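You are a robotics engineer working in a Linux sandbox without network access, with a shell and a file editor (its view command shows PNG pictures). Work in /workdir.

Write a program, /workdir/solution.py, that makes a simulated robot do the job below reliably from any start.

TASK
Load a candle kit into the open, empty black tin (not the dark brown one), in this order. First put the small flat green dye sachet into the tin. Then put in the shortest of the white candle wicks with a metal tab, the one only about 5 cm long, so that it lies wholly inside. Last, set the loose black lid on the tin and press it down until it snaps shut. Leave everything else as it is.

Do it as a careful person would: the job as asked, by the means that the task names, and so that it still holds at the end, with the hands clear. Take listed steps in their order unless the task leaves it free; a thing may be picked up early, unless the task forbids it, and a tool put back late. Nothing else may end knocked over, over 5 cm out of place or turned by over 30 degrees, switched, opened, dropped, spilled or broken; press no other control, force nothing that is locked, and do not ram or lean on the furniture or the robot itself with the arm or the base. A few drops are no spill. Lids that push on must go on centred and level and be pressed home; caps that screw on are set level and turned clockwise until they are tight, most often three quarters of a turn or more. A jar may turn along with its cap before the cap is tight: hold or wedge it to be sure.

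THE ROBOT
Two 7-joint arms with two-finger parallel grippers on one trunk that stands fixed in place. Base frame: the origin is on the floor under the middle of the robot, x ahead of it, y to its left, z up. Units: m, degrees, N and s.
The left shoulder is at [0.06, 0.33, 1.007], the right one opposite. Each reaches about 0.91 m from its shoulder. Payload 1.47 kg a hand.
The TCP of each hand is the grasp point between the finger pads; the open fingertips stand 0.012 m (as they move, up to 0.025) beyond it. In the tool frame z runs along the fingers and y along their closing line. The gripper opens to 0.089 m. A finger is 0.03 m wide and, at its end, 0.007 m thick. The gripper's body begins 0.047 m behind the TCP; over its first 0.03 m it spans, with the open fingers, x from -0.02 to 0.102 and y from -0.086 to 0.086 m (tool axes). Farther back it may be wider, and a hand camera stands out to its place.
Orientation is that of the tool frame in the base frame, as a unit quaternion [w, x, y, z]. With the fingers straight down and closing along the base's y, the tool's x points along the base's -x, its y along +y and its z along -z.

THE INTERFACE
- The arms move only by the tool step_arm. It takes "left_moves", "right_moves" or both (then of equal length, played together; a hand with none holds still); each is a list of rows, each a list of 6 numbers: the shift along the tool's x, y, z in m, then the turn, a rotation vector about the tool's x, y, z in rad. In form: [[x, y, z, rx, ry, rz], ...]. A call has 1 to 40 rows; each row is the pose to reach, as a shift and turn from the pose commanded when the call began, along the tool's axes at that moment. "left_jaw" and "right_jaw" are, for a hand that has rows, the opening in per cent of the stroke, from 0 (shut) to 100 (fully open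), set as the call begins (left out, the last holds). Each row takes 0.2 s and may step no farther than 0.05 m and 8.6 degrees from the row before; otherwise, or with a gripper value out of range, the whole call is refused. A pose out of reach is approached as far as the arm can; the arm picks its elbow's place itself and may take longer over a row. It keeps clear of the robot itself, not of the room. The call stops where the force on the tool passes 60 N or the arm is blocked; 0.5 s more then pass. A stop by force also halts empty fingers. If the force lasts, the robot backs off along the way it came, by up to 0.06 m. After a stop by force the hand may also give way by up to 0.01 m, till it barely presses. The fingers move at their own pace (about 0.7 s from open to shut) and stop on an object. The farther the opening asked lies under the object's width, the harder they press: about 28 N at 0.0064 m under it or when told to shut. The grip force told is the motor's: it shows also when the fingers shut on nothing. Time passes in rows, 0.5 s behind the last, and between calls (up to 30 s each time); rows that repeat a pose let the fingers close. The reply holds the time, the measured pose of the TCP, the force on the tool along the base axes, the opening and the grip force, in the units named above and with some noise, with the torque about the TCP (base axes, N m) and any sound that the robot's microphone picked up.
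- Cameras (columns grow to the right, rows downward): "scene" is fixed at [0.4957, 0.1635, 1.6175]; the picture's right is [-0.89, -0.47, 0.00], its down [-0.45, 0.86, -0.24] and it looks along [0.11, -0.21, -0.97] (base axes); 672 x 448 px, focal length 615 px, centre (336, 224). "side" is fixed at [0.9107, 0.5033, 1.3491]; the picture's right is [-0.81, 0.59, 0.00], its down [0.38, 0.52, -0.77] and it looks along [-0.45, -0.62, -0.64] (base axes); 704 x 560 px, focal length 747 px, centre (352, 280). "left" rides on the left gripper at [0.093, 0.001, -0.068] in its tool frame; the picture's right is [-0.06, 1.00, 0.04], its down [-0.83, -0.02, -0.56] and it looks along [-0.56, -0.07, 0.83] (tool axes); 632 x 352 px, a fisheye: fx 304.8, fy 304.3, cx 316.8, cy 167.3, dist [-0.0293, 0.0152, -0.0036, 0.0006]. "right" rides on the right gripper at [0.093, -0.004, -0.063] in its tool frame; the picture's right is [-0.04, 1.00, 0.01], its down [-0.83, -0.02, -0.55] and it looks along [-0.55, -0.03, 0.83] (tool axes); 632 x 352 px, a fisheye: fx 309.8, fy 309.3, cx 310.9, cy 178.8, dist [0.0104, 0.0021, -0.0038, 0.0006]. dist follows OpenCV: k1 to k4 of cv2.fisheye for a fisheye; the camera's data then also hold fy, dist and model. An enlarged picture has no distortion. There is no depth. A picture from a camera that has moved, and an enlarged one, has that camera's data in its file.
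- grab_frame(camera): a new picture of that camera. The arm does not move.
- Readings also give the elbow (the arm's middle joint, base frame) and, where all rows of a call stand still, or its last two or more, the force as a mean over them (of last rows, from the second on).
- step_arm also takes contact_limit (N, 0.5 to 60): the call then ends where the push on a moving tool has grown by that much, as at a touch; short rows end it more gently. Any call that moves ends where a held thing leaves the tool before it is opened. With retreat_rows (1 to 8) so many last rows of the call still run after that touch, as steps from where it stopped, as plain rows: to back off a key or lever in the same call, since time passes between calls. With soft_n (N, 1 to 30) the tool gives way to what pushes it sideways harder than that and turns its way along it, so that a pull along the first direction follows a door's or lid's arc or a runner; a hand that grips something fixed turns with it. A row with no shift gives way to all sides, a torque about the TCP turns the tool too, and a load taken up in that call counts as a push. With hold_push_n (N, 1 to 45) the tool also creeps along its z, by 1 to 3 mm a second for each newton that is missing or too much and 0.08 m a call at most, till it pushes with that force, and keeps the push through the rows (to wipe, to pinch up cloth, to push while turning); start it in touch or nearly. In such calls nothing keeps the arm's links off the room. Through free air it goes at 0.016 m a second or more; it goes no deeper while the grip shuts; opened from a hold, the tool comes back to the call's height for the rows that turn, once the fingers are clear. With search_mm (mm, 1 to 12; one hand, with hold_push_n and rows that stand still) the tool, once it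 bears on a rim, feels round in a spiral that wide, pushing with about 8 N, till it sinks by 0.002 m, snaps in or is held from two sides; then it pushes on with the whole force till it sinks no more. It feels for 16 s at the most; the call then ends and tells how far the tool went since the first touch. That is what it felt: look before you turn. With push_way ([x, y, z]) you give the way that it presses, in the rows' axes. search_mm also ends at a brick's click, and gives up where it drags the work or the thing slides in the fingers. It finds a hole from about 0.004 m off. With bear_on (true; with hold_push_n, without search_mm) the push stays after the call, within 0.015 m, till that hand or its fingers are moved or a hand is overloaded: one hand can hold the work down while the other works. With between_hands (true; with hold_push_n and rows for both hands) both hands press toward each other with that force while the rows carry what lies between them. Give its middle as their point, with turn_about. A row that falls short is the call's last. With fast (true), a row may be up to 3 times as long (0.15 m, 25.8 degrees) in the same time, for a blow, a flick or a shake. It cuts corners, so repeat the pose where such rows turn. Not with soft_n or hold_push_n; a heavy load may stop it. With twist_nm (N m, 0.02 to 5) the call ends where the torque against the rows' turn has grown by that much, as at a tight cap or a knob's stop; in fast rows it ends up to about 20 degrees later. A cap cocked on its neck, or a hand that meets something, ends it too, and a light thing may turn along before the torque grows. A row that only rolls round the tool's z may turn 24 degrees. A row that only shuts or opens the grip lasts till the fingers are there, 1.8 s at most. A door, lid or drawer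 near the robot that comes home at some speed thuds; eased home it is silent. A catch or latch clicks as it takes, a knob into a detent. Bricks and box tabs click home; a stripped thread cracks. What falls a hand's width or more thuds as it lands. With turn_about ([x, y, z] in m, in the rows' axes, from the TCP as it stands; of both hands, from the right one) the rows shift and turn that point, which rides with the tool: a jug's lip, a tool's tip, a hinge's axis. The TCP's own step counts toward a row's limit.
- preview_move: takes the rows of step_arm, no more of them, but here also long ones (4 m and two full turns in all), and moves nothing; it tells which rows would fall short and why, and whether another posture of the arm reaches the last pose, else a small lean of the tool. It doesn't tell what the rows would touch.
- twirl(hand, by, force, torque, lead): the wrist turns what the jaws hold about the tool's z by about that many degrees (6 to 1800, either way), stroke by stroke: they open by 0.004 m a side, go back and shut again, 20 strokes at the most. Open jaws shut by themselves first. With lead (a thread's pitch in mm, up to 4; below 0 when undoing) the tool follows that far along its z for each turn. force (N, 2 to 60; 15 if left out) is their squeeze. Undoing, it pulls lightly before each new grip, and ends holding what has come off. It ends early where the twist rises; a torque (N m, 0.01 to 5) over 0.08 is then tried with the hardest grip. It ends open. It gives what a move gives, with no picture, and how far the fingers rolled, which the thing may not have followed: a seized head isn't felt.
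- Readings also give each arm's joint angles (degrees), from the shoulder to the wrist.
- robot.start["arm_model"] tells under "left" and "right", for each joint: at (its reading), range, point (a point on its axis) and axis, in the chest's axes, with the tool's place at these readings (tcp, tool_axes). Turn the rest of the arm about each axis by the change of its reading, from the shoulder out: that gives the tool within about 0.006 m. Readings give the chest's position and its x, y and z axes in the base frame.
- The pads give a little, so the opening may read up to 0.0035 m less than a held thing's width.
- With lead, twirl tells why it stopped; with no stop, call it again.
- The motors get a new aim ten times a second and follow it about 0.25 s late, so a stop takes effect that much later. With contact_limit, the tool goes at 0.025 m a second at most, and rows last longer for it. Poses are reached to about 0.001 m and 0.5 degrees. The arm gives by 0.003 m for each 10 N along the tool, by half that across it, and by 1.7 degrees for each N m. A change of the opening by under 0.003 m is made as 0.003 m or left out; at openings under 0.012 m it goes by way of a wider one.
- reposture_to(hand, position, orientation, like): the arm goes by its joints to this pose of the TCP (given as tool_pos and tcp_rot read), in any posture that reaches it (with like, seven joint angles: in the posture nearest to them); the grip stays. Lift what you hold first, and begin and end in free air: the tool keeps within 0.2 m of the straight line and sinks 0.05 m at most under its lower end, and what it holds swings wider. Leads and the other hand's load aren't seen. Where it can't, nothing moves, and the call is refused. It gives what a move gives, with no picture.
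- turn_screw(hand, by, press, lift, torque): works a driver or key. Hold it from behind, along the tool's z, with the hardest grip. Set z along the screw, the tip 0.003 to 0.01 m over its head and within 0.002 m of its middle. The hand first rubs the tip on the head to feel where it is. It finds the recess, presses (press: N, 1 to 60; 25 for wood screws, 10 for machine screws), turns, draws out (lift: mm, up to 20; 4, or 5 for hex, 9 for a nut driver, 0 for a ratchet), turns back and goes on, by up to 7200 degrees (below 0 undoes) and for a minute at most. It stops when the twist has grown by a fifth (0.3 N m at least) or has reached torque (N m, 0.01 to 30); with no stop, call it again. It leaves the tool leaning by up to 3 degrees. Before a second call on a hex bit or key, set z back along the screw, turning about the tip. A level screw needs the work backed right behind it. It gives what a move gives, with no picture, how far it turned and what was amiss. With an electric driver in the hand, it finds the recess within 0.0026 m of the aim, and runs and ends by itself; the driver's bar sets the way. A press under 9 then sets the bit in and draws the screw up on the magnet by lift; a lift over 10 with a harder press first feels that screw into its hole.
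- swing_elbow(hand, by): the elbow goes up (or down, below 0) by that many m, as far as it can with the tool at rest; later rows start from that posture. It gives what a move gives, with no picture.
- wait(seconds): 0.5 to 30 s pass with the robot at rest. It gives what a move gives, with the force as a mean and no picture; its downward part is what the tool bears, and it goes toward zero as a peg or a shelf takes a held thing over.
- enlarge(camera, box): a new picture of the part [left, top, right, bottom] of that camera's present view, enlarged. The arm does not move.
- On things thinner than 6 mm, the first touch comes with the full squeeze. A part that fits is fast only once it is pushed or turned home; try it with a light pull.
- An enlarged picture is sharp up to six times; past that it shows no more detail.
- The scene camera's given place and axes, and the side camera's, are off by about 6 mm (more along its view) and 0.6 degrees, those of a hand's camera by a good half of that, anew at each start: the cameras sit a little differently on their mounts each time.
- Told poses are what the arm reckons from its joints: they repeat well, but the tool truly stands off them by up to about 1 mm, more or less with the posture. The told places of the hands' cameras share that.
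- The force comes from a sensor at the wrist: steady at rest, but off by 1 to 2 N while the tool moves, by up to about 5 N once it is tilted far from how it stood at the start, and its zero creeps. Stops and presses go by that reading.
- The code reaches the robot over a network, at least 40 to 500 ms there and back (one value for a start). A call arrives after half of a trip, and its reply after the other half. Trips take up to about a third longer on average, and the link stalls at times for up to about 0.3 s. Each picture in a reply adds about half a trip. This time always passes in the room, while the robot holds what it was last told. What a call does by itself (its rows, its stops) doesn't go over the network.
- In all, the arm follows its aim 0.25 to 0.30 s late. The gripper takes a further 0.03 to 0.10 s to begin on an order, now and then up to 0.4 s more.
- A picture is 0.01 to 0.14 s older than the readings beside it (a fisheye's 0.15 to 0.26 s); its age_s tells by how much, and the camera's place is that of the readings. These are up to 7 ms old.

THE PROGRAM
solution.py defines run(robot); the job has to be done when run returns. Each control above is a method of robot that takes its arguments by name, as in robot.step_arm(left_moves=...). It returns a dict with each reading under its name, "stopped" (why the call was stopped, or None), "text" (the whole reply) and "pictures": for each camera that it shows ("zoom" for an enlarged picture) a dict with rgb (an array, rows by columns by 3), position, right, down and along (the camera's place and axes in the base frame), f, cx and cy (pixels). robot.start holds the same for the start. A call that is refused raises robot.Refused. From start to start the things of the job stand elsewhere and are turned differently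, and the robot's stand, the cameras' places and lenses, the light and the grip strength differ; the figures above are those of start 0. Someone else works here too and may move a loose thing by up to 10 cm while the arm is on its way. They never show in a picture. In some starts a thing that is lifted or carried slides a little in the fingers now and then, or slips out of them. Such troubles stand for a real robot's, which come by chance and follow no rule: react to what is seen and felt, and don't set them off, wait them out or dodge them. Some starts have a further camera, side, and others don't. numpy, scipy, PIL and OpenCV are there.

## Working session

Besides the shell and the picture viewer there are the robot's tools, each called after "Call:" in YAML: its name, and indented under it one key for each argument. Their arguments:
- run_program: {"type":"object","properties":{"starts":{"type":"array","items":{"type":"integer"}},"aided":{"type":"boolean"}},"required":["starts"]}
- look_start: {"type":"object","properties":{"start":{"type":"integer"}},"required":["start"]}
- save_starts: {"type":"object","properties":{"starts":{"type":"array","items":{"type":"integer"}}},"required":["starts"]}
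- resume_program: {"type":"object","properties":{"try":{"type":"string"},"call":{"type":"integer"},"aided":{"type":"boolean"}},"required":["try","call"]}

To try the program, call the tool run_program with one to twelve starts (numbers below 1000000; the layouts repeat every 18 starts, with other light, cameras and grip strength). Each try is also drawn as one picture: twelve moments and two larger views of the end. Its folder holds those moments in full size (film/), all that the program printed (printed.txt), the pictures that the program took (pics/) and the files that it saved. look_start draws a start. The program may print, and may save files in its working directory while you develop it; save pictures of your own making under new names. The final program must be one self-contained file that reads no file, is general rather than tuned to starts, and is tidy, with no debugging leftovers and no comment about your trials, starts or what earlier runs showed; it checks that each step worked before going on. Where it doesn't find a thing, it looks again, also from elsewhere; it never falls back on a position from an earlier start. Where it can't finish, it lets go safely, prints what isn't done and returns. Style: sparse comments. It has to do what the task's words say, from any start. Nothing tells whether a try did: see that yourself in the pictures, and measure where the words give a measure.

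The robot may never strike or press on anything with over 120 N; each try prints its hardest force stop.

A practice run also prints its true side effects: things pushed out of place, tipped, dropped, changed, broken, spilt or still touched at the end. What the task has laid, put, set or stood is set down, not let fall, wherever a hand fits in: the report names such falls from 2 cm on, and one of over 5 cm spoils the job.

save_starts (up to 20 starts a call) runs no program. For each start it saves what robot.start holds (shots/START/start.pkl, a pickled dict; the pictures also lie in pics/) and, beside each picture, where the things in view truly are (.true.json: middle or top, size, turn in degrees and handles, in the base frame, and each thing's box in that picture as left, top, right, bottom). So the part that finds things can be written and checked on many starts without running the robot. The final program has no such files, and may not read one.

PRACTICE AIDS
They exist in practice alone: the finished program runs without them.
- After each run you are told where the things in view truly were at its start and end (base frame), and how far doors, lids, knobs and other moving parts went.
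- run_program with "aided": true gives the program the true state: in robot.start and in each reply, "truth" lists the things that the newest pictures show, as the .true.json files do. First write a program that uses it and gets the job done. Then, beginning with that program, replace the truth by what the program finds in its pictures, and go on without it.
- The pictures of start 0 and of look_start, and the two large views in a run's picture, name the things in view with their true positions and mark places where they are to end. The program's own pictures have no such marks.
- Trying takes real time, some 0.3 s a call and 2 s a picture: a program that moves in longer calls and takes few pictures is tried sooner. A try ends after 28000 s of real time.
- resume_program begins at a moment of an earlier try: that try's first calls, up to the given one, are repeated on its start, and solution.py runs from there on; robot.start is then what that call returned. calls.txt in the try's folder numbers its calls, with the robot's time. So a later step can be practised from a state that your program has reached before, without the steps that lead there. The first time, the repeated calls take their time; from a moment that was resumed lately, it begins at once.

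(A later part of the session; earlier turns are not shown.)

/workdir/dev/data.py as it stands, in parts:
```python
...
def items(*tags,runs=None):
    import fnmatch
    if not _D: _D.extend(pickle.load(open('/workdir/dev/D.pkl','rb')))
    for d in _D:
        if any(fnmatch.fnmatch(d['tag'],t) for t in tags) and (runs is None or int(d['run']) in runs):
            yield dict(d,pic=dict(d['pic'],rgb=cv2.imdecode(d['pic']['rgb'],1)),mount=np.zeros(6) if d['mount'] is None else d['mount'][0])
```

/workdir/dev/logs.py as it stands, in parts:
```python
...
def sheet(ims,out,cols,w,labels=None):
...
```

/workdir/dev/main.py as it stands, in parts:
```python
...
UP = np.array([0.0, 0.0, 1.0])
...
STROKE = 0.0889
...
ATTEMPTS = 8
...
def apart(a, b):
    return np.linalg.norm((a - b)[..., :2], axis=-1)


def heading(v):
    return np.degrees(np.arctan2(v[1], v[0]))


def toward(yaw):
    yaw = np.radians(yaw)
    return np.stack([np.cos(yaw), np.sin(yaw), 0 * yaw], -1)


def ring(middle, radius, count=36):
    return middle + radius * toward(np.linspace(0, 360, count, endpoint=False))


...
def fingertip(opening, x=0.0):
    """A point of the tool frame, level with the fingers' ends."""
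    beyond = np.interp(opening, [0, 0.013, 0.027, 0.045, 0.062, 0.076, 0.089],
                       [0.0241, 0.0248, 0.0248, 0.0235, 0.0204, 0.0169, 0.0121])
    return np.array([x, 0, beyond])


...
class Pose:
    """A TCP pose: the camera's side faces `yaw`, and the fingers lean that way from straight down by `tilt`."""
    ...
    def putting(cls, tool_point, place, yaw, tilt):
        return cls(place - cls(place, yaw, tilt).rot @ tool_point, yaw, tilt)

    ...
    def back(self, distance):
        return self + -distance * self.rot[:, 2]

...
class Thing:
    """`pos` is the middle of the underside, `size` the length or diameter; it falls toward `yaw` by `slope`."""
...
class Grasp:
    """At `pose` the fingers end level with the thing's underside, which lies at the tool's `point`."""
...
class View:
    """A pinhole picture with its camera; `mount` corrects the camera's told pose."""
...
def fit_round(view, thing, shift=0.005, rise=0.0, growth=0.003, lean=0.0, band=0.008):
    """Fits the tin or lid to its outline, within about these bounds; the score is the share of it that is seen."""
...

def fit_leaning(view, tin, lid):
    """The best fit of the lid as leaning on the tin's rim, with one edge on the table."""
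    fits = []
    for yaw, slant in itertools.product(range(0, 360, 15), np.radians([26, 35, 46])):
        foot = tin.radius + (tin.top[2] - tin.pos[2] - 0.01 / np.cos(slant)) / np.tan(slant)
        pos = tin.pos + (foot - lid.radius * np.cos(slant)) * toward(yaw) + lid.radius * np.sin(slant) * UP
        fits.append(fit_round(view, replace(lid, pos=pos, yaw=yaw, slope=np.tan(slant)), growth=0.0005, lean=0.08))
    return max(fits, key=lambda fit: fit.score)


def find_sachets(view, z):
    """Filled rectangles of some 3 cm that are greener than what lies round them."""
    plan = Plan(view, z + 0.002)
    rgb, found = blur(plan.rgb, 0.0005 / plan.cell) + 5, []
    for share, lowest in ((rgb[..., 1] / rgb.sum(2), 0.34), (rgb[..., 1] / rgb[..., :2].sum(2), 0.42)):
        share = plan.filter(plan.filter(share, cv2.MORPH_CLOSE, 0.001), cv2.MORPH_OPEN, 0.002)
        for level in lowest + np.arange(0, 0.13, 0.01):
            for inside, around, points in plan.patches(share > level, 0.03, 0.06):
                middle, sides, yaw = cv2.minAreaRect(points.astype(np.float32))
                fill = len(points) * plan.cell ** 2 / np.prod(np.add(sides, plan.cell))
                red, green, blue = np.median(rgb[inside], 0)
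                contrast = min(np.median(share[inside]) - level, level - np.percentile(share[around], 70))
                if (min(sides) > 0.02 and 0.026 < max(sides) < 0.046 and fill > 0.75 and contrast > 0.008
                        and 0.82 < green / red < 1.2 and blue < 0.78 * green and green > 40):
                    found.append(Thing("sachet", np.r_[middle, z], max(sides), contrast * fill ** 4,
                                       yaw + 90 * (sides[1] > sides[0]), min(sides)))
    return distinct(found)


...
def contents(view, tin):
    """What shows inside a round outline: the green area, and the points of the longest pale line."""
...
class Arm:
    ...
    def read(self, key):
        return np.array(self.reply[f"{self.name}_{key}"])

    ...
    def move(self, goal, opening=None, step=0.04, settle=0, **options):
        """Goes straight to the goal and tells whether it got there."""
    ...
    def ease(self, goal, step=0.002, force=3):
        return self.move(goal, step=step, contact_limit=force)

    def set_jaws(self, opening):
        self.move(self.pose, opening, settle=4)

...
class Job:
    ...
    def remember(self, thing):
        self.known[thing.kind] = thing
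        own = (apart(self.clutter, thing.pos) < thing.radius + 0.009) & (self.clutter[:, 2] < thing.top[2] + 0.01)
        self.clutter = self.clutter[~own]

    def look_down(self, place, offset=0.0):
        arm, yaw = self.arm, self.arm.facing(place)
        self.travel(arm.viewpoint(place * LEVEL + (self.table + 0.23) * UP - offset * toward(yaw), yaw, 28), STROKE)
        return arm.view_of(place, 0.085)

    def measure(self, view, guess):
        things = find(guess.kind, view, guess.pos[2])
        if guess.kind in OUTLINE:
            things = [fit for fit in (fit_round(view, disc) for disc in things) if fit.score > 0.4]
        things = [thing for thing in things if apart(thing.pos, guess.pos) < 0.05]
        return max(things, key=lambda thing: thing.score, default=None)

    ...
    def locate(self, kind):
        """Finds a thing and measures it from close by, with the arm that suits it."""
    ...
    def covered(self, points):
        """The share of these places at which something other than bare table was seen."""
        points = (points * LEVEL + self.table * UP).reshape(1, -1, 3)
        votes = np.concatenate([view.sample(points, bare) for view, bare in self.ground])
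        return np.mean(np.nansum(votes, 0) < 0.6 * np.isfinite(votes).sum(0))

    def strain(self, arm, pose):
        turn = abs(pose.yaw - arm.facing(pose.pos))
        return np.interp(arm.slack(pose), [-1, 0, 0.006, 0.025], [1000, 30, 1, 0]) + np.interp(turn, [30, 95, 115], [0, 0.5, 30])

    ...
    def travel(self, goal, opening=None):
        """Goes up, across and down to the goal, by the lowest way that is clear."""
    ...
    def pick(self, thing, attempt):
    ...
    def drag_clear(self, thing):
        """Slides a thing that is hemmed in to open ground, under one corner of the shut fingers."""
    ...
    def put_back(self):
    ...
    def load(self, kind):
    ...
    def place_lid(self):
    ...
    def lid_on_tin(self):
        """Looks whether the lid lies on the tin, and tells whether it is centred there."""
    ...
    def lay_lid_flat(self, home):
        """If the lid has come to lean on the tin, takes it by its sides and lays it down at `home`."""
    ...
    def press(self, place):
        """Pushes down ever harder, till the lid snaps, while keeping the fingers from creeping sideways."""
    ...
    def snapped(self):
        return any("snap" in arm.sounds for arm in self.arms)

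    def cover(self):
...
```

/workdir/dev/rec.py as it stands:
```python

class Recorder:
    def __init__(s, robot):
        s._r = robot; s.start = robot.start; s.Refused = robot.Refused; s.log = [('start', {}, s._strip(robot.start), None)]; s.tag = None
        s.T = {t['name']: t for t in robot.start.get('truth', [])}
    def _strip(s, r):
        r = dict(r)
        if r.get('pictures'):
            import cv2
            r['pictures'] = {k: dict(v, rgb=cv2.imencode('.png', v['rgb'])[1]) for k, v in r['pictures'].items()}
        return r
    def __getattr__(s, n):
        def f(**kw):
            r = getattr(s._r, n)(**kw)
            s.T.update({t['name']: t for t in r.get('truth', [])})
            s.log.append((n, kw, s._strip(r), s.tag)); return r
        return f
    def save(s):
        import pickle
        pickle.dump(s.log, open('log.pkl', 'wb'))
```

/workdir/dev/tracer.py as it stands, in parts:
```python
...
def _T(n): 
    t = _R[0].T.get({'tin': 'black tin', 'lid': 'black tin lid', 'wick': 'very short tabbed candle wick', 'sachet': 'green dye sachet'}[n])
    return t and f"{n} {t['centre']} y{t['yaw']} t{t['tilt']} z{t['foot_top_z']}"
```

```bash
cd /workdir && sed -n 800,1200p dev/main.py; cat dev/x5.py; cat dev/mk.sh
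```

```text
    # ---- handling

    def withdraw(self):
        arm = self.arm
        arm.move(arm.pose + 0.006 * UP, step=0.003)
        arm.move(arm.pose.back(max(self.table + 0.09 - arm.pose.at(fingertip(0))[2], 0.02)), step=0.015)

    def gripping(self):
        width = self.arm.read("gripper_width")
        if self.held.thing.kind == "wick":
            return 0.001 < width < 0.009
        return self.held.thing.kind == "sachet" or width > self.held.closing + 0.002

    def pick(self, thing, attempt):
        arm = self.arm
        grasp = min(self.grasps(arm, thing), key=lambda g: g.cost + self.hindrance(g) + self.chance.uniform(0, 0.6 * attempt))
        if arm.slack(grasp.pose) < 0 or self.hemmed_in(grasp):
            self.drag_clear(thing)
            return False
        if not self.reach_for(grasp):
            self.withdraw()
            self.drag_clear(self.locate(thing.kind))
            return False
        self.held, close = grasp, self.clasp if thing.kind == "lid" else self.pinch
        if close(grasp, attempt) and self.gripping():
            arm.move(grasp.pose + 0.008 * UP, step=0.003)
            return True
        self.let_go(grasp.opening)
        self.withdraw()
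        return False

    def reach_for(self, grasp):
        """Lowers the open fingers round the thing and onto the table, whose height is corrected by that touch."""
        arm = self.arm
        self.travel(grasp.pose.back(0.1), grasp.opening)
        if not arm.ease(grasp.pose + 0.009 * UP, 0.005, 4):
            return False
        if grasp.thing.pos[2] > self.table + 0.01:
            return True
        arm.ease(grasp.pose + -0.014 * UP, 0.001, 2)
        error = arm.where(fingertip(grasp.opening, -0.0155))[2] - self.table
        if not -0.011 < error < 0.007:
            return False
        self.set_table(self.table + error)
        grasp.pose += error * UP
        return True

    def drag_clear(self, thing):
        """Slides a thing that is hemmed in to open ground, under one corner of the shut fingers."""
        arm, others = self.arm, [other for other in self.known.values() if other is not thing]

        def cramped(place):
            near = sum(max(other.radius + thing.radius + 0.04 - apart(place, other.pos), 0) for other in others)
            return 3 * self.covered(ring(place, thing.radius + 0.01)) + 50 * near + 20 * max(apart(place, arm.shoulder), 0.75)

        shift = min(ring(0, 0.035, 16), key=lambda shift: cramped(thing.pos + shift))
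        pose = min((Pose.putting(fingertip(0, -0.0155), thing.top, arm.facing(thing.pos) + turn, tilt)
                    for turn in range(-90, 91, 30) for tilt in (15, 30, 45)),
                   key=lambda pose: self.crowding([pose], 0, thing.kind) / 5 + self.strain(arm, pose))
        if self.travel(pose + 0.07 * UP, 0) and not arm.ease(pose + -0.016 * UP, 0.002, 2):
            arm.move(arm.pose + -0.002 * UP)
            arm.ease(arm.pose + shift, 0.003, 8)
        self.withdraw()

    def pinch(self, grasp, attempt):
        """Shuts the fingers along the table, and tells whether they stayed down. The sachet arches up between them."""
        arm, height = self.arm, self.arm.pose.pos[2]
        press = min(0.002 + 0.0005 * attempt, 0.0035) if grasp.thing.kind == "sachet" else -0.0005
        arm.move(grasp.pose + (height - press - grasp.pose.pos[2]) * UP, settle=1)
        arm.set_jaws(grasp.closing)
        if arm.read("grip_force") < 2:
            arm.set_jaws(grasp.closing - 0.004)
        return arm.read("tool_pos")[2] < height + 0.0028 + 0.0005 * attempt

    def clasp(self, grasp, attempt):
        arm = self.arm
        arm.move(grasp.pose + 0.001 * UP, step=0.003, settle=3)
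        lid = fit_round(arm.view_of(grasp.thing.pos, 0.055), grasp.thing, 0.002, 0, 0.001)
        if lid.score < 0.4 - 0.05 * attempt or apart(lid.pos, grasp.thing.pos) > 0.005:
            return False
        grasp.thing, grasp.point = lid, arm.in_tool(lid.pos)
        arm.set_jaws(grasp.closing)
        return True

    def let_go(self, opening):
        self.arm.set_jaws(opening)
        self.held = None

    def put_back(self):
        if self.held and self.gripping():
            pose = self.held.pose
            self.travel(pose + 0.055 * UP)
            self.arm.ease(pose + 0.001 * UP)
            self.let_go(self.held.opening)
            self.withdraw()
        self.held = None

    def carry_over_tin(self, pose):
        """Brings the load over the tin, and sees that both are still there."""
        arm, tin = self.arm, self.known["tin"]
        if not (self.travel(pose) and self.gripping()):
            return False
        view = arm.view_of(tin.top, 0.06)
        seen = fit_round(view, tin, 0.005, 0.001, 0.0003)
        if seen.score < 0.3 or apart(seen.pos, tin.pos) > 0.005:
            return False
        if self.held.thing.kind == "sachet":
            between = arm.where(grid([-0.024, -0.003], [0, 0.003], 0.0005, fingertip(0)[2]))
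            _, green, blue = view.sample(between).transpose(2, 0, 1)
            return np.mean(green - blue > 4 + 0.3 * green) > 0.3
        return True

    def place_sachet(self):
        arm, tin, grasp = self.arm, self.known["tin"], self.held
        pose = arm.upright(fingertip(grasp.thing.size, -0.012), tin.top, round(grasp.pose.tilt))
        if not self.carry_over_tin(pose + 0.025 * UP):
            return False
        arm.ease(pose + -0.001 * UP, 0.003)
        self.let_go(grasp.opening - 0.007)
        arm.move(pose + 0.015 * UP, step=0.005)
        return True

    def place_wick(self):
        """The wick nearly spans the tin, so it goes in aslant: the low end first, then the high one."""
        arm, tin = self.arm, self.known["tin"]
        pose = arm.upright(fingertip(0.005), tin.top, 14)
        along, depth = toward(pose.yaw), tin.top[2] - self.table - 0.007
        if not self.carry_over_tin(pose + 0.02 * UP):
            return False
        for shift in (0, -0.004, 0.004, -0.008, 0.008):
            way = [pose + ((shift + ahead) * along + height * UP) for ahead, height in
                   ((0.005, 0.017), (0.005, 0.002), (-0.002, -0.001), (-0.002, -0.013), (0.001, -depth))]
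            all(arm.ease(step) for step in way)
            if not self.gripping() or arm.pose.pos[2] < pose.pos[2] - 0.012:
                arm.move(arm.pose + 0.002 * UP)
                self.let_go(0.013)
                arm.move(arm.pose + 0.035 * UP, step=0.005)
                return True
            arm.move(arm.pose + (way[0].pos - arm.pose.pos) * UP, step=0.005)
        return False

    def tuck_in(self, tin, line):
        """Pushes a wick that leans on the wall down flat."""
        arm, off = self.arm, (line.mean(0) - tin.pos) * LEVEL
        pose = arm.upright(fingertip(0), tin.pos + off * min(1, 0.006 / np.linalg.norm(off)))
        self.travel(pose + 0.07 * UP, 0)
        arm.ease(pose + 0.012 * UP, force=4)
        arm.move(pose + 0.07 * UP, step=0.008)

    def is_inside(self, kind, placed):
        for look in range(3):
            tin = self.locate("tin")
            dye, line = contents(self.view, tin)
            if kind == "sachet":
                return dye > 0.015 ** 2
            shown = extent(line) / self.known["wick"].size
            if shown < 0.4 or shown > 0.82 or look == 2:
                return shown > (0.4 if placed else 0.75)
            self.tuck_in(tin, line)

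    def load(self, kind):
        for attempt in range(ATTEMPTS):
            thing = self.locate(kind)
            if self.seen_by["tin"] is not self.arm:
                self.locate("tin")
                thing = self.locate(kind)
            if self.pick(thing, attempt):
                placed = self.place_sachet() if kind == "sachet" else self.place_wick()
                self.put_back()
                if self.is_inside(kind, placed):
                    return
        raise Stuck(f"the {kind} would not go into the tin")

    def line_up_lid(self):
        """Holds the lid beside the tin, over bare table, and measures both. Gives the pose that puts it on the rim."""
        arm, tin, grasp = self.arm, self.known["tin"], self.held

        def cost(pose):
            under = ring(pose.at(grasp.point), grasp.thing.radius + 0.01)
            return self.strain(arm, pose) + 4 * self.covered(under) + self.crowding([pose], grasp.opening, "lid") / 15

        beside = min((Pose.putting(grasp.point, tin.top + 0.008 * UP - (tin.size + 0.012) * toward(yaw), yaw, grasp.pose.tilt)
                      for yaw in arm.facing(tin.pos) + np.arange(-90, 91, 15)),
                     key=lambda pose: cost(pose) + self.strain(arm, pose + (tin.size + 0.012) * toward(pose.yaw)))
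        if not (self.travel(beside) and self.gripping()):
            return None
        tin = fit_round(arm.view_of(tin.top, 0.052), tin, 0.005, 0, 0.001)
        lid = replace(grasp.thing, pos=arm.where(grasp.point))
        lid = fit_round(arm.view_of(lid.pos, 0.055), lid, 0.003, 0.0005, 0, 0.02)
        if tin.score < 0.4:
            return None
        self.remember(tin)
        if lid.score > 0.4:
            grasp.point = arm.in_tool(lid.pos)
        return Pose.putting(grasp.point, tin.top, beside.yaw, beside.tilt)

    def seat_lid(self, level, slant):
        """Hooks the lid's lowered edge over the rim and slides it on till the tin follows, centred; then levels it."""
        arm, point, rim = self.arm, self.held.point, self.known["tin"].top

        def pose(ahead, height, slant):
            return Pose.putting(point, rim + ahead * toward(level.yaw) + height * UP, level.yaw, level.tilt + slant)

        def height():
            return arm.where(point)[2] - rim[2]

        if not (arm.move(pose(-0.007, 0.015, slant), step=0.012) and self.gripping()):
            return False
        arm.ease(pose(-0.007, -0.005, slant), 0.001, 1.5)
        for ahead in (0.002, 0.006, 0.01):
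            if height() > 0.005 or not self.gripping():
                return False
            clear, slant = height() + 0.001, arm.pose.tilt - level.tilt
            arm.move(arm.pose + 0.001 * UP)
            arm.ease(pose(ahead, clear, slant), 0.001, 4)
            if arm.ease(pose(ahead + 0.003, -0.006, 0), 0.001, 4):
                arm.ease(pose(ahead + 0.0025, -0.016, 0), 0.001, 6)
            if height() < -0.005:
                return height() > -0.013
        return False

    def place_lid(self):
        arm, grasp, home = self.arm, self.held, self.known["tin"].pos
        for slant in (12, 16):
            level = self.line_up_lid()
            if level is None:
                return
            if self.seat_lid(level, slant):
                arm.move(arm.pose + 0.001 * UP)
                arm.ease(arm.pose + (home - arm.where(grasp.point)) * LEVEL)
                self.known["tin"].pos[:2] = arm.where(grasp.point)[:2]
                self.let_go(grasp.opening)
            arm.move(arm.pose + 0.02 * UP, step=0.005)
            if not self.held:
                return

    def lid_on_tin(self):
        """Looks whether the lid lies on the tin, and tells whether it is centred there."""
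        for _ in range(2):
            tin = self.known["tin"]
            view = self.look_down(tin.top)
            lid = self.measure(view, replace(self.known["lid"], pos=tin.top - 0.006 * UP))
            if lid and contents(view, replace(lid, size=0.9 * lid.size))[0] < 0.012 ** 2:
                self.remember(lid)
                return apart(lid.pos, tin.pos) < 0.005
            if apart(self.locate("tin").pos, tin.pos) < 0.02:
                break
        return False

    def lay_lid_flat(self, home):
        """If the lid has come to lean on the tin, takes it by its sides and lays it down at `home`."""
        arm, tin = self.arm, self.known["tin"]
        lid = fit_leaning(self.look_down(tin.top), tin, self.known["lid"])
        if lid.score < 0.45:
            return
        point, facing = fingertip(lid.size) - [0, 0, 0.006], arm.facing(lid.pos)
        yaw = facing + (heading(lid.pos - tin.pos) - facing + 90) % 180 - 90
        pose = min((Pose.putting(point, lid.pos, yaw, tilt) for tilt in (0, 15, 30)),
                   key=lambda pose: self.strain(arm, pose))
        if self.travel(pose.back(0.09), STROKE) and arm.ease(pose, 0.004):
            self.held = Grasp(lid, pose + (home - lid.pos) * LEVEL, point, lid.size + 0.014, lid.size - 0.009, 0)
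            self.known["lid"].pos = home * LEVEL + self.table * UP
            arm.set_jaws(self.held.closing)
        arm.move(arm.pose + 0.055 * UP, step=0.005)
        self.put_back()

    def press(self, place):
        """Pushes down ever harder, till the lid snaps, while keeping the fingers from creeping sideways."""
        self.use(min(self.arms, key=lambda arm: max(apart(place, arm.shoulder), 0.68) - 0.02 * (arm is self.arm)))
        arm = self.arm
        pose = arm.upright(fingertip(0), place)
        if pose.tilt:
            pose = arm.upright(fingertip(0, -0.0155), place, pose.tilt)
        self.travel(pose.back(0.06), 0)
        arm.ease(pose + 0.012 * UP, 0.005, 5)
        if not arm.ease(pose + -0.012 * UP, 0.001):
            touch = arm.pose
            for _ in range(10):
                creep = (arm.read("tool_pos") - touch.pos - 0.00015 * arm.read("force")) * LEVEL
                if not arm.move(arm.pose + (-0.0025 * UP - creep), step=0.001, settle=2) or self.snapped():
                    arm.move(touch + 0.003 * UP, step=0.0015)
                    break
            else:
                arm.shove(unit(arm.pose.pos - arm.read("tool_pos")))
        self.withdraw()

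    def snapped(self):
        return any("snap" in arm.sounds for arm in self.arms)

    def cover(self):
        places = []
        for attempt in range(ATTEMPTS):
            places.append(self.locate("lid").pos)
            if self.pick(self.known["lid"], attempt):
                self.place_lid()
                self.put_back()
                if self.snapped() or self.lid_on_tin():
                    return
                self.lay_lid_flat(places[0])
        raise Stuck("the lid would not sit on the tin")

    def shut(self):
        for offset in (np.zeros(3), *ring(0, 0.018, 4)):
            if not self.snapped():
                self.press(self.known["lid"].top + offset)
                if not (self.snapped() or self.lid_on_tin()):
                    self.cover()
        if not self.snapped():
            raise Stuck("the lid did not snap")

    def clear_hands(self):
        self.put_back()
        self.arm.park()


def run(robot):
    job = Job(robot)
    steps = [("look over the table", job.take_stock),
             ("find the tin", lambda: job.locate("tin")),
             ("put the dye sachet into the tin", lambda: job.load("sachet")),
             ("put the short wick into the tin", lambda: job.load("wick")),
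             ("set the lid on the tin", job.cover),
             ("press the lid shut", job.shut),
             ("clear the hands", job.clear_hands)]
    for done, (_, step) in enumerate(steps):
        try:
            step()
        except (Stuck, robot.Refused) as trouble:
            print(f"Stopped, as {trouble}. Not done: {'; '.join(name for name, _ in steps[done:-1])}.")
            job.clear_hands()
            return
    print("The sachet and the wick are in the tin, and its lid has snapped shut.")
def _sync(job, robot, name=None):
    for arm in job.arms:
        arm.reply = robot.start
        if arm.name == (name or job.arm.name):
            job.arm = arm
            pos, arm.rot = arm.measured(); arm.pose = Pose(pos, heading(arm.rot[:, 0]), np.degrees(np.arcsin(arm.rot[2, 0])))
def _find(robot, cands):
    import pickle
    for run, call in cands:
        r = pickle.load(open(f'/workdir/runs/{run}/log.pkl', 'rb'))[call][2]
        if np.allclose(r['pictures']['zoom']['position'], robot.start['pictures']['zoom']['position'], atol=0.004) if 'zoom' in robot.start['pictures'] else any(np.allclose(r['pictures']['zoom']['position'], p['position'], atol=0.004) for p in robot.start['pictures'].values()):
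            return _job(run, call)
def _run(robot):
    job = _job('025_start66', 83)
    for off, yaw in _CASES:
        try:
            for a in range(3):
                if job.pick(job.locate('lid'), a): break
            arm, g = job.arm, job.held
            arm.move(arm.pose + 0.015 * UP, step=0.004)
            tin = job.known['tin']
            job.travel(Pose.putting(g.point, tin.top + 0.008 * UP + off * toward(yaw), 10, g.pose.tilt))
            job.let_go(STROKE); arm.move(arm.pose + 0.02 * UP)
            job.known['lid'].pos = np.r_[0.8142, -0.0984, job.table]
            n = len(robot.log)
            on = job.lid_on_tin()
            print('DROP', off, yaw, 'call', n, 'on', on, _T('lid'), _T('tin'))
            if not on:
                job.lay_lid_flat(np.r_[0.8142, -0.0984, job.table]); print('   flat', _T('lid')); job.cover()
            print('   recovered in', len(robot.log) - n, _T('lid'), _T('tin'))
        except Stuck as e:
            print('   STUCK', e, _T('lid'), _T('tin')); break
    else:
        job.shut(); print('shut')
    job.clear_hands()
_CASES = [(0.012, -90), (0.025, -120), (0.04, -120), (0.055, -120)]
cd /workdir; cat dev/main.py dev/rec.py dev/tracer.py $1 > solution.py; python -c "import solution"
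```

```bash
cd /workdir && python - <<'E'
s=open('dev/main.py').read()
s=s.replace("""        if lid.score < 0.45:
            return
        point, facing""","""        if lid.score < 0.45 or apart(lid.pos, tin.pos) > 0.95 * tin.size:
            return
        point, facing""")
open('dev/main.py','w').write(s)
E
sh dev/mk.sh dev/x5.py; cat dev/rec.py dev/tracer.py
```

```text
class Recorder:
    def __init__(s, robot):
        s._r = robot; s.start = robot.start; s.Refused = robot.Refused; s.log = [('start', {}, s._strip(robot.start), None)]; s.tag = None
        s.T = {t['name']: t for t in robot.start.get('truth', [])}
    def _strip(s, r):
        r = dict(r)
        if r.get('pictures'):
            import cv2
            r['pictures'] = {k: dict(v, rgb=cv2.imencode('.png', v['rgb'])[1]) for k, v in r['pictures'].items()}
        return r
    def __getattr__(s, n):
        def f(**kw):
            r = getattr(s._r, n)(**kw)
            s.T.update({t['name']: t for t in r.get('truth', [])})
            s.log.append((n, kw, s._strip(r), s.tag)); return r
        return f
    def save(s):
        import pickle
        pickle.dump(s.log, open('log.pkl', 'wb'))


np.set_printoptions(precision=4, suppress=True, linewidth=200)
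def _s(x):
    if isinstance(x, Thing): return f'<{x.kind} {x.pos} d{x.size*1000:.1f} s{x.score:.2f} y{x.yaw:.0f}>'
    if isinstance(x, Pose): return f'<{x.pos} y{x.yaw:.0f} t{x.tilt:.0f}>'
    if isinstance(x, Grasp): return f'<G {_s(x.pose)} o{x.opening*1000:.0f} c{x.cost:.1f}>'
    if isinstance(x, Arm): return x.name
    if isinstance(x, (View, Job)): return ''
    return str(x)[:80]
_D = [0]; _R = []; _LOG = []
def _out(t): _LOG.append(f'{len(_R[0].log)-1:3d} ' + ' ' * _D[0] + t)
def _wrap(f, name, pre=True):
    def g(*a, **k):
        args = ' '.join(_s(x) for x in a)
        if pre: _out(f'{name} {args}'); old = _R[0].tag; _R[0].tag = name
        _D[0] += 1
        try: r = f(*a, **k)
        finally: _D[0] -= 1
        if pre: _R[0].tag = old
        if r is not None: _out(f'={name} {"" if pre else args} -> {_s(r)}')
        return r
    return g
for _n in 'survey locate inspect confirm pick reach_for drag_clear seat_lid pinch clasp put_back carry_over_tin place_sachet place_wick tuck_in is_inside line_up_lid place_lid lid_on_tin lay_lid_flat press set_table'.split():
    if hasattr(Job, _n): setattr(Job, _n, _wrap(getattr(Job, _n), _n))
_fr = fit_round; _fw = _wrap(fit_round, 'fit', False)
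fit_round = lambda v, t, *a, **k: (_fr if t.slope else _fw)(v, t, *a, **k)
fit_leaning = _wrap(fit_leaning, 'lean', False)
_move = Arm.move
def _m(s, goal, *a, **k):
    r = _move(s, goal, *a, **k)
    _out(f'. {s.name[0]} {_s(goal)} e{((s.read("tool_pos")-goal.pos)*1000).round(1)} F{s.read("force")} w{s.read("gripper_width")*1000:.1f}/{s.read("grip_force")} {s.reply.get("heard","")} {"" if r else "STOP "+str(s.reply["stopped"])[28:70]}')
    return r
Arm.move = _m
_run = run
def run(robot):
    r = Recorder(robot); _R[:] = [r]
    try: _run(r)
    finally:
        r.save(); open('trace.txt', 'w').write('\n'.join(_LOG) + '\n')
        print('calls', len(r.log), 'picks', sum(' pick ' in l for l in _LOG), 'lineups', sum(' line_up_lid' in l for l in _LOG), 'presses', sum(' press ' in l for l in _LOG), 'tucks', sum(' tuck_in' in l for l in _LOG), 'drags', sum(' drag_clear' in l for l in _LOG))
import pickle as _pk
class _P(_pk.Pickler):
    def persistent_id(s, o):
        if isinstance(o, Recorder): return 'robot'
        if isinstance(o, type) and o in (Job, Arm, View, Thing, Pose, Grasp): return o.__name__
class _U(_pk.Unpickler):
    def persistent_load(s, k): return _R[0] if k == 'robot' else globals()[k]
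def _keep(f):
    def g(job, *a):
        _P(open(f'state{len(_R[0].log)-1}.pkl', 'wb')).dump(job); return f(job, *a)
    return g
Job.load = _keep(Job.load); Job.shut = _keep(Job.shut); Job.cover = _keep(Job.cover)
def _job(run, call): return _U(open(f'/workdir/runs/{run}/state{call}.pkl', 'rb')).load()
def _T(n): 
    t = _R[0].T.get({'tin': 'black tin', 'lid': 'black tin lid', 'wick': 'very short tabbed candle wick', 'sachet': 'green dye sachet'}[n])
    return t and f"{n} {t['centre']} y{t['yaw']} t{t['tilt']} z{t['foot_top_z']}"
```

Call:
resume_program:
  try: "025_start66"
  call: 83
  aided: true

```text
start 66: the program ran to its end; ended at 268 s after 67 calls; force stops 0; side effects: none; picture: runs/033_start66/film.png
truly, at the start (base frame, m): green dye sachet middle [0.589, -0.055, 0.762], turned -121.0 degrees; black tin middle [0.752, 0.004, 0.779], turned -113.0 degrees; very short tabbed candle wick middle [0.601, -0.133, 0.764], turned -62.0 degrees; scale unit key middle [0.615, 0.303, 0.784], slid to -0.0 (shut 0.0, open 0.001); scale tare key middle [0.615, 0.323, 0.784], slid to -0.0 (shut 0.0, open 0.001); scale power key middle [0.616, 0.344, 0.784], slid to -0.0 (shut 0.0, open 0.001); white paper serviette middle [0.739, 0.193, 0.763], its own corners [[0.666, 0.217, 0.761], [0.673, 0.225, 0.762], [0.801, 0.24, 0.762], [0.791, 0.245, 0.762]], 53% lying open; white kitchen scale middle [0.696, 0.359, 0.779], turned -91.0 degrees; dark blue rag middle [0.728, -0.231, 0.768], its own corners [[0.63, -0.179, 0.763], [0.676, -0.158, 0.765], [0.826, -0.226, 0.763], [0.796, -0.181, 0.763]], 55% lying open; wick sticker middle [0.827, 0.18, 0.761], turned -85.0 degrees
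truly, at the end (base frame, m): green dye sachet middle [0.752, 0.002, 0.766], turned -64.0 degrees; black tin middle [0.752, 0.004, 0.779], turned -113.0 degrees; very short tabbed candle wick middle [0.755, 0.0, 0.769], turned 21.0 degrees; scale power key middle [0.616, 0.344, 0.784], slid to -0.0 (shut 0.0, open 0.001); scale tare key middle [0.615, 0.323, 0.784], slid to -0.0 (shut 0.0, open 0.001); scale unit key middle [0.615, 0.303, 0.784], slid to -0.0 (shut 0.0, open 0.001); white kitchen scale middle [0.696, 0.359, 0.779], turned -91.0 degrees
truly, parts that move: scale unit key slides from 0 (shut) to 1 (open) mm: -0 at the start, -0 to -0 on the way, -0 at the end; scale tare key slides from 0 (shut) to 1 (open) mm: -0 at the start, -0 to -0 on the way, -0 at the end; scale power key slides from 0 (shut) to 1 (open) mm: -0 at the start, -0 to -0 on the way, -0 at the end; thermometer power key slides from 0 (shut) to 1 (open) mm: -0 at the start, -0 to -0 on the way, -0 at the end; thermometer unit key slides from 0 (shut) to 1 (open) mm: -0 at the start, -0 to -0 on the way, -0 at the end; lighter button slides from 0 (shut) to 4 (open) mm: -0 at the start, -0 to -0 on the way, -0 at the end
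DROP 0.012 -90 call 21 on False lid [0.752, -0.012, 0.8] y-122.0 t22 z[0.776, 0.823] tin [0.752, 0.004, 0.779] y-113.0 t0 z[0.761, 0.798]
   flat lid [0.752, -0.012, 0.8] y-122.0 t22 z[0.776, 0.823]
   STUCK the lid was not found lid [0.752, -0.012, 0.8] y-122.0 t22 z[0.776, 0.823] tin [0.752, 0.004, 0.779] y-113.0 t0 z[0.761, 0.798]
calls 68 picks 1 lineups 0 presses 0 tucks 0 drags 0
```

```bash
cd /workdir && grep -vE '^ *[0-9]* *\. ' runs/033_start66/trace.txt | cut -c1-190; ls runs/033_start66/pics | head -50; cat dev/logs.py dev/tagpics.py
```

```text
  0 locate  lid
  4  inspect  <lid [ 0.8065 -0.099   0.7608] d62.0 s0.67 y0>
  6   =fit  <lid [ 0.8125 -0.0995  0.7608] d65.0 s1.00 y0> -> <lid [ 0.813  -0.0985  0.7608] d69.2 s1.00 y0>
  6   confirm  <lid [ 0.813  -0.0985  0.7608] d69.2 s1.00 y0>
  8    =fit  <lid [ 0.813  -0.0985  0.7608] d69.2 s1.00 y0> -> <lid [ 0.8134 -0.0986  0.7608] d69.4 s1.00 y0>
  8   =confirm  -> True
  8  =inspect  -> <lid [ 0.813  -0.0985  0.7608] d69.2 s1.00 y0>
  8 =locate  -> <lid [ 0.813  -0.0985  0.7608] d69.2 s1.00 y0>
  8 pick  <lid [ 0.813  -0.0985  0.7608] d69.2 s1.00 y0> 0
  8  reach_for  <G <[ 0.814  -0.0985  0.7845] y0 t28> o83 c0.0>
 11   set_table  0.7604724449544792
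 11  =reach_for  -> True
 11  clasp  <G <[ 0.814  -0.0985  0.7842] y0 t28> o83 c0.0> 0
 13   =fit  <lid [ 0.813  -0.0985  0.7605] d69.2 s1.00 y0> 0.002 0 0.001 -> <lid [ 0.8132 -0.0986  0.7605] d69.5 s0.95 y0>
 14  =clasp  -> True
 15 =pick  -> True
 20 lid_on_tin 
 23  =fit  <lid [ 0.7515 -0.005   0.7916] d71.0 s0.84 y0> -> <lid [ 0.7523 -0.0046  0.7916] d78.8 s0.41 y0>
 23  locate  tin
 23   inspect  <tin [0.752  0.0031 0.7605] d66.9 s1.00 y0>
 25    =fit  <tin [ 0.752  -0.0055  0.7605] d74.0 s0.85 y0> -> <tin [ 0.7523 -0.0046  0.7605] d79.0 s0.42 y0>
 25   =inspect  -> <tin [ 0.7523 -0.0046  0.7605] d79.0 s0.42 y0>
 25  =locate  -> <tin [ 0.7523 -0.0046  0.7605] d79.0 s0.42 y0>
 25 =lid_on_tin  -> False
 25 lay_lid_flat  [ 0.8142 -0.0984  0.7605]
 27  =lean  <tin [ 0.7523 -0.0046  0.7605] d79.0 s0.42 y0> <lid [ 0.8142 -0.0984  0.7605] d69.2 s1.00 y0> -> <lid [0.8196 0.0199 0.7756] d73.3 s0.13 y15>
 27 locate  lid
 27  inspect  <lid [ 0.8142 -0.0984  0.7605] d69.2 s1.00 y0>
 39  inspect  <lid [ 0.781  -0.026   0.7605] d50.0 s0.50 y0>
 41   =fit  <lid [ 0.748  -0.004   0.7605] d83.0 s0.80 y0> -> <lid [ 0.7498 -0.0044  0.7605] d89.2 s0.28 y0>
 43   =fit  <lid [ 0.757  -0.008   0.7605] d74.0 s0.74 y0> -> <lid [ 0.7569 -0.0055  0.7605] d79.6 s0.77 y0>
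 45   =fit  <lid [ 0.7585 -0.003   0.7605] d83.0 s0.80 y0> -> <lid [ 0.7571 -0.002   0.7605] d90.6 s0.24 y0>
 50  inspect  <lid [0.7685 0.025  0.7605] d77.0 s0.65 y0>
 52   =fit  <lid [ 0.75   -0.0105  0.7605] d83.0 s0.78 y0> -> <lid [ 0.7504 -0.0097  0.7605] d89.6 s0.42 y0>
 54   =fit  <lid [ 0.7525 -0.006   0.7605] d83.0 s0.78 y0> -> <lid [ 0.7524 -0.0061  0.7605] d89.0 s0.29 y0>
 56   =fit  <lid [ 0.7565 -0.006   0.7605] d83.0 s0.80 y0> -> <lid [ 0.7556 -0.0055  0.7605] d91.8 s0.37 y0>
 59  inspect  <lid [0.7475 0.0265 0.7605] d71.0 s0.66 y0>
 61   =fit  <lid [ 0.753  -0.0095  0.7605] d83.0 s0.75 y0> -> <lid [ 0.7529 -0.0099  0.7605] d89.5 s0.44 y0>
 63   =fit  <lid [ 0.7525 -0.006   0.7605] d83.0 s0.78 y0> -> <lid [ 0.7521 -0.0062  0.7605] d89.0 s0.27 y0>
 65   =fit  <lid [ 0.7605 -0.006   0.7605] d83.0 s0.81 y0> -> <lid [ 0.7585 -0.0067  0.7605] d89.6 s0.36 y0>
 67 put_back 
106_zoom.json
106_zoom.png
111_right.json
111_right.png
113_zoom.json
113_zoom.png
115_zoom.json
115_zoom.png
121_zoom.json
121_zoom.png
132_zoom.json
132_zoom.png
135_zoom.json
135_zoom.png
137_zoom.json
137_zoom.png
139_zoom.json
139_zoom.png
141_zoom.json
141_zoom.png
146_right.json
146_right.png
148_right.json
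148_right.png
150_right.json
150_right.png
153_zoom.json
153_zoom.png
155_zoom.json
155_zoom.png
157_zoom.json
157_zoom.png
160_right.json
160_right.png
162_right.json
162_right.png
165_zoom.json
165_zoom.png
167_zoom.json
167_zoom.png
169_zoom.json
169_zoom.png
172_right.json
172_right.png
174_zoom.json
174_zoom.png
177_zoom.json
177_zoom.png
179_zoom.json
179_zoom.png
import pickle,glob,cv2,numpy as np,sys
def load(run):
    L=pickle.load(open(f'/workdir/runs/{run}/log.pkl','rb')); T={}
    out=[]; last={}
    for n,kw,r,tag in L:
        T=dict(T); T.update({t['name']:t for t in r.get('truth',[])})
        for v in (r.get('pictures') or {}).values(): v['rgb']=cv2.imdecode(v['rgb'],1)
        r={**last,**r}; last={k:v for k,v in r.items() if k.startswith(('left_','right_','clock'))}
        out.append(dict(call=n,kw=kw,r=r,tag=(tag or '').replace('very short tabbed candle ','').replace('green dye ','').replace('black tin lid','lid').replace('black ',''),T=T,pic=next(iter(r['pictures'].values())) if r.get('pictures') else None))
    return out
def sheet(ims,out,cols,w,labels=None):
    ims=[cv2.resize(m if m.ndim==3 else np.dstack([m]*3),(w,int(m.shape[0]*w/m.shape[1])),interpolation=cv2.INTER_AREA) for m in ims]
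    H=max(m.shape[0] for m in ims); rows=(len(ims)+cols-1)//cols
    o=np.zeros((rows*H,cols*w,3),np.uint8)
    for i,m in enumerate(ims):
        m=np.ascontiguousarray(m[...,::-1].astype(np.uint8))
        if labels: cv2.putText(m,str(labels[i]),(3,14),0,0.45,(0,0,0),3); cv2.putText(m,str(labels[i]),(3,14),0,0.45,(0,255,255),1)
        o[i//cols*H:i//cols*H+m.shape[0],i%cols*w:i%cols*w+w]=m
    cv2.imwrite('/workdir/pics/'+out,o)
if __name__=='__main__':
    L=[e for e in load(sys.argv[1])[1:] if e['pic'] and not e['tag'].startswith('sc')]
    sheet([e['pic']['rgb'] for e in L],'m1.png',6,320,[e['tag'] for e in L])
import sys; sys.path.insert(0,'/workdir/dev')
from logs import *
tags=sys.argv[1].split(','); ims=[];lab=[]
for run in sys.argv[2:]:
    run=run.replace('runs/','')
    for i,e in enumerate(load(run)):
        if i and e['pic'] and e['tag'] in tags: ims.append(e['pic']['rgb']); lab.append(f'{run[9:]} {i} {e["tag"]}')
n=len(ims); cols=3 if n<=6 else 4 if n<=12 else 6 if n<=30 else 8
sheet(ims,'m1.png',cols,1560//cols,lab); print(n)
```

View /workdir/runs/033_start66/film.png

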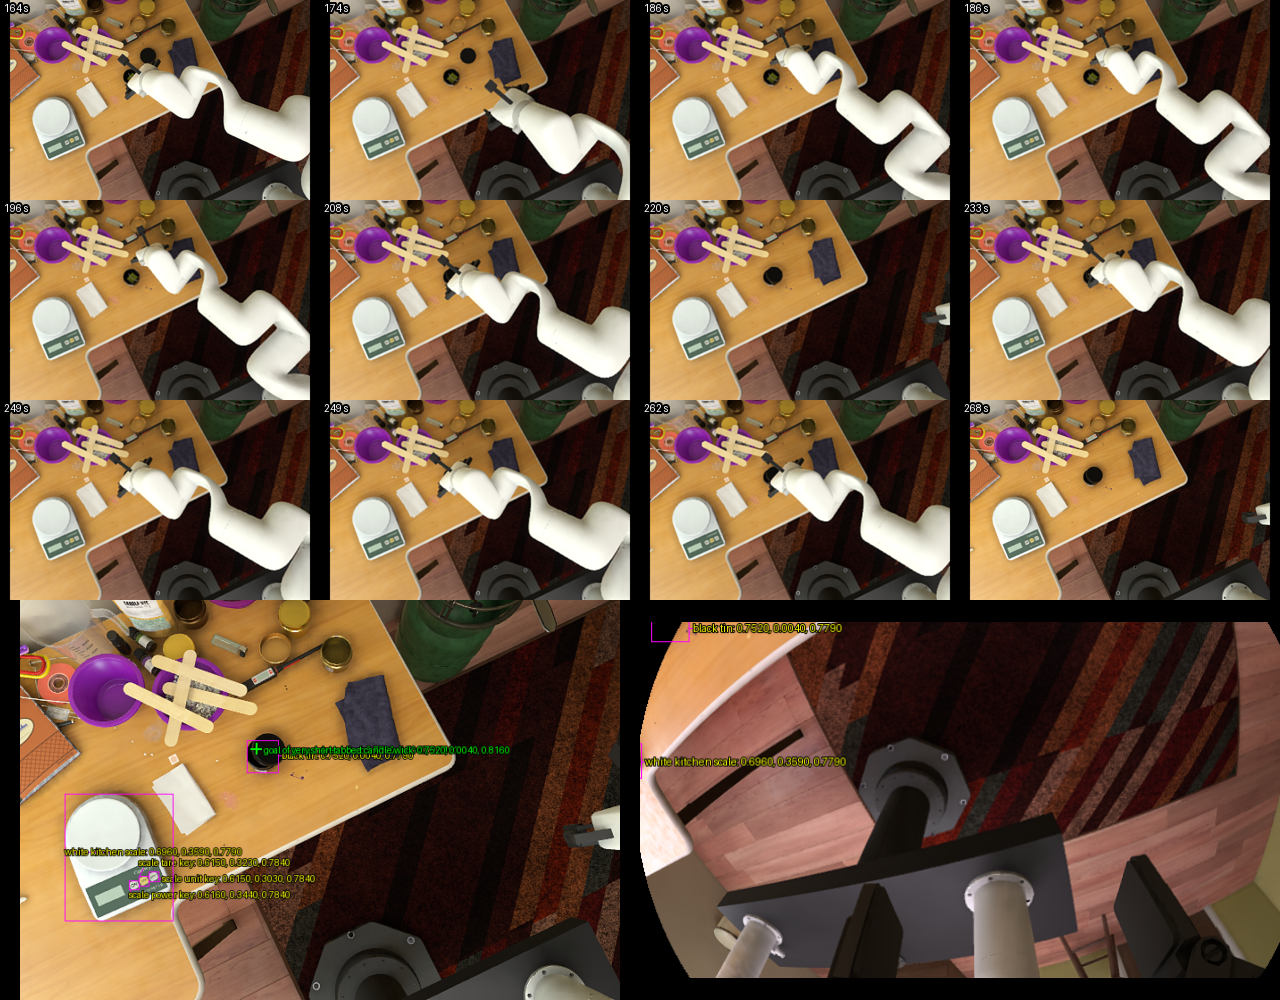

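```bash
cd /workdir && python - <<'E'
s=open('dev/main.py').read()
def rep(a,b):
    global s
    assert s.count(a)==1,(s.count(a),a)
    s=s.replace(a,b)
a=s.index("def fit_leaning"); b=s.index("def find_sachets")
s=s[:a]+'''def fit_leaning(view, tin, lid):
    """The best fit of the lid as hanging from the tin's rim or leaning on it."""
    fits, rests = [], [(0.3, 0.37), (0.6, 0.47), (0.9, 0.65), (0.9, 1.04), (1.2, 0.7), (1.67, 0.49)]
    for yaw, (offset, slope) in itertools.product(range(0, 360, 15), rests):
        height = (1 - offset) * slope - 0.3 * np.hypot(1, slope)
        pos = tin.top + tin.radius * (offset * toward(yaw) + height * UP)
        fits.append(fit_round(view, replace(lid, pos=pos, yaw=yaw, slope=slope), growth=0.0005, lean=0.08))
    return max(fits, key=lambda fit: fit.score)


'''+s[b:]
rep('''    def drag_clear(self, thing):
        """Slides a thing that is hemmed in to open ground, under one corner of the shut fingers."""
        arm, others = self.arm, [other for other in self.known.values() if other is not thing]

        def cramped(place):
            near = sum(max(other.radius + thing.radius + 0.04 - apart(place, other.pos), 0) for other in others)
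            return 3 * self.covered(ring(place, thing.radius + 0.01)) + 50 * near + 20 * max(apart(place, arm.shoulder), 0.75)

        shift = min(ring(0, 0.035, 16), key=lambda shift: cramped(thing.pos + shift))
''','''    def drag_clear(self, thing):
        """Slides a thing that is hemmed in to open ground, under one corner of the shut fingers."""
        arm, shift = self.arm, min(ring(0, 0.035, 16), key=lambda shift: self.cramped(thing, thing.pos + shift))
''')
rep('''    def strain(self, arm, pose):''','''    def cramped(self, thing, place):
        near = sum(max(other.radius + thing.radius + 0.04 - apart(place, other.pos), 0)
                   for kind, other in self.known.items() if kind != thing.kind)
        far = max(apart(place, self.arm.shoulder), 0.75)
        return 3 * self.covered(ring(place, thing.radius + 0.01)) + 50 * near + 20 * far

    def strain(self, arm, pose):''')
a=s.index("    def lid_on_tin"); b=s.index("    def press(self")
s=s[:a]+'''    def check_lid(self):
        """Tells whether the lid lies centred on the tin. If it leans on the tin instead, it is taken off."""
        def hides_dye(lid):
            return contents(view, replace(lid, size=0.9 * lid.size / np.hypot(1, lid.slope)))[0] < 0.012 ** 2

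        for _ in range(2):
            tin = self.known["tin"]
            view = self.look_down(tin.top)
            lid = self.measure(view, replace(self.known["lid"], pos=tin.top - 0.006 * UP))
            if lid and lid.size < 1.13 * tin.size and hides_dye(lid):
                self.remember(lid)
                return apart(lid.pos, tin.pos) < 0.005
            lid = fit_leaning(view, tin, self.known["lid"])
            if lid.score > 0.45 and apart(lid.pos, tin.pos) < 0.95 * tin.size and hides_dye(lid):
                self.take_off(lid, tin)
            if apart(self.locate("tin").pos, tin.pos) < 0.02:
                break
        return False

    def take_off(self, lid, tin):
        arm, point = self.arm, fingertip(lid.size) - [0, 0, 0.003]
        facing, away = arm.facing(lid.pos), heading(lid.pos - tin.pos)
        yaw = facing + (away - facing + 90) % 180 - 90
        pose = min((Pose.putting(point, lid.pos + 0.005 * toward(away), yaw, tilt) for tilt in (0, 15, 30)),
                   key=lambda pose: self.strain(arm, pose))
        if self.travel(pose.back(0.09), STROKE) and arm.ease(pose, 0.004):
            place = self.known["lid"].pos = min(ring(tin.pos, 0.105), key=lambda place: self.cramped(lid, place))
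            self.held = Grasp(lid, pose + (place - lid.pos), point, lid.size + 0.014, lid.size - 0.009, 0)
            arm.set_jaws(self.held.closing)
        arm.move(arm.pose + 0.045 * UP, step=0.005)
        self.put_back()

'''+s[b:]
rep('''        places = []
        for attempt in range(ATTEMPTS):
            places.append(self.locate("lid").pos)
            if self.pick(self.known["lid"], attempt):
                self.place_lid()
                self.put_back()
                if self.snapped() or self.lid_on_tin():
                    return
                self.lay_lid_flat(places[0])
''','''        for attempt in range(ATTEMPTS):
            if self.pick(self.locate("lid"), attempt):
                self.place_lid()
                self.put_back()
                if self.snapped() or self.check_lid():
                    return
''')
rep("self.snapped() or self.lid_on_tin()","self.snapped() or self.check_lid()")
open('dev/main.py','w').write(s)
t=open('dev/tracer.py').read().replace('lid_on_tin lay_lid_flat','check_lid take_off'); open('dev/tracer.py','w').write(t)
t=open('dev/x5.py').read().replace('job.lid_on_tin()','job.check_lid()').replace("job.lay_lid_flat(np.r_[0.8142, -0.0984, job.table]); print('   flat', _T('lid')); job.cover()","job.cover()")
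t=t.replace("            n = len(robot.log)\n","            job.look_down(tin.top); print('dropped', _T('lid')); n = len(robot.log)\n")
open('dev/x5.py','w').write(t)
E
cat > /tmp/t1.py <<'E'
import sys,time; sys.path.insert(0,'/workdir/dev')
from logs import *; from main import *
np.set_printoptions(precision=4,suppress=True)
L=load('033_start66')
import pickle
class U(pickle.Unpickler):
    def persistent_load(s,k): return None if k=='robot' else globals()[k]
job=U(open('/workdir/runs/025_start66/state83.pkl','rb')).load()
v=View(L[23]['pic'],job.arm.mount); tin=job.known['tin']
t=time.time(); lid=fit_leaning(v,tin,Thing('lid',tin.pos,0.0692,1)); print(lid,time.time()-t, contents(v, replace(lid, size=0.9 * lid.size / np.hypot(1, lid.slope)))[0]**.5)
print(L[23]['T']['black tin lid'])
sheet([L[23]['pic']['rgb']],'m1.png',1,500)
E
python /tmp/t1.py; sh dev/mk.sh dev/x5.py
```

```text
Thing(kind='lid', pos=array([ 0.7522, -0.0134,  0.7931]), size=np.float64(0.06745057778901878), score=np.float64(0.6583333333333333), yaw=255, width=0.0, slope=0.47) 6.899145126342773 0.0
{'name': 'black tin lid', 'centre': [0.752, -0.012, 0.8], 'size': [0.07, 0.069, 0.012], 'yaw': -122.0, 'tilt': 22, 'foot_top_z': [0.776, 0.823]}
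```

Call:
resume_program:
  try: "025_start66"
  call: 83
  aided: true

```text
start 66: the program ran to its end; ended at 430 s after 141 calls; force stops 0; side effects: none; picture: runs/034_start66/film.png
truly, at the start (base frame, m): green dye sachet middle [0.589, -0.055, 0.762], turned -121.0 degrees; black tin middle [0.752, 0.004, 0.779], turned -113.0 degrees; very short tabbed candle wick middle [0.601, -0.133, 0.764], turned -62.0 degrees; scale unit key middle [0.615, 0.303, 0.784], slid to -0.0 (shut 0.0, open 0.001); scale tare key middle [0.615, 0.323, 0.784], slid to -0.0 (shut 0.0, open 0.001); scale power key middle [0.616, 0.344, 0.784], slid to -0.0 (shut 0.0, open 0.001); white paper serviette middle [0.739, 0.193, 0.763], its own corners [[0.666, 0.217, 0.761], [0.673, 0.225, 0.762], [0.801, 0.24, 0.762], [0.791, 0.245, 0.762]], 53% lying open; white kitchen scale middle [0.696, 0.359, 0.779], turned -91.0 degrees; dark blue rag middle [0.728, -0.231, 0.768], its own corners [[0.63, -0.179, 0.763], [0.676, -0.158, 0.765], [0.826, -0.226, 0.763], [0.796, -0.181, 0.763]], 55% lying open; wick sticker middle [0.827, 0.18, 0.761], turned -85.0 degrees
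truly, at the end (base frame, m): green dye sachet middle [0.723, 0.016, 0.766], turned -67.0 degrees; black tin middle [0.721, 0.018, 0.779], turned -116.0 degrees; very short tabbed candle wick middle [0.726, 0.014, 0.769], turned 19.0 degrees; scale power key middle [0.616, 0.344, 0.784], slid to -0.0 (shut 0.0, open 0.001); scale tare key middle [0.615, 0.323, 0.784], slid to -0.0 (shut 0.0, open 0.001); scale unit key middle [0.615, 0.303, 0.784], slid to -0.0 (shut 0.0, open 0.001); white kitchen scale middle [0.696, 0.359, 0.779], turned -91.0 degrees
truly, parts that move: scale unit key slides from 0 (shut) to 1 (open) mm: -0 at the start, -0 to -0 on the way, -0 at the end; scale tare key slides from 0 (shut) to 1 (open) mm: -0 at the start, -0 to -0 on the way, -0 at the end; scale power key slides from 0 (shut) to 1 (open) mm: -0 at the start, -0 to -0 on the way, -0 at the end; thermometer power key slides from 0 (shut) to 1 (open) mm: -0 at the start, -0 to -0 on the way, -0 at the end; thermometer unit key slides from 0 (shut) to 1 (open) mm: -0 at the start, -0 to -0 on the way, -0 at the end; lighter button slides from 0 (shut) to 4 (open) mm: -0 at the start, -0 to -0 on the way, -0 at the end
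dropped lid [0.753, -0.013, 0.799] y-122.0 t22 z[0.776, 0.823]
DROP 0.012 -90 call 24 on False lid [0.687, 0.089, 0.768] y-120.0 t1 z[0.76, 0.775] tin [0.751, 0.004, 0.779] y-113.0 t0 z[0.761, 0.798]
   recovered in 40 lid [0.753, 0.004, 0.795] y-146.0 t0 z[0.789, 0.801] tin [0.753, 0.004, 0.779] y-116.0 t0 z[0.761, 0.798]
dropped lid [0.738, -0.009, 0.79] y-126.0 t49 z[0.752, 0.829]
DROP 0.025 -120 call 92 on False lid [0.737, -0.01, 0.79] y-126.0 t49 z[0.752, 0.829] tin [0.721, 0.018, 0.779] y-116.0 t0 z[0.761, 0.798]
   STUCK the lid was not found lid [0.737, -0.01, 0.79] y-126.0 t49 z[0.752, 0.829] tin [0.721, 0.018, 0.779] y-116.0 t0 z[0.761, 0.798]
calls 142 picks 4 lineups 1 presses 0 tucks 0 drags 1
```

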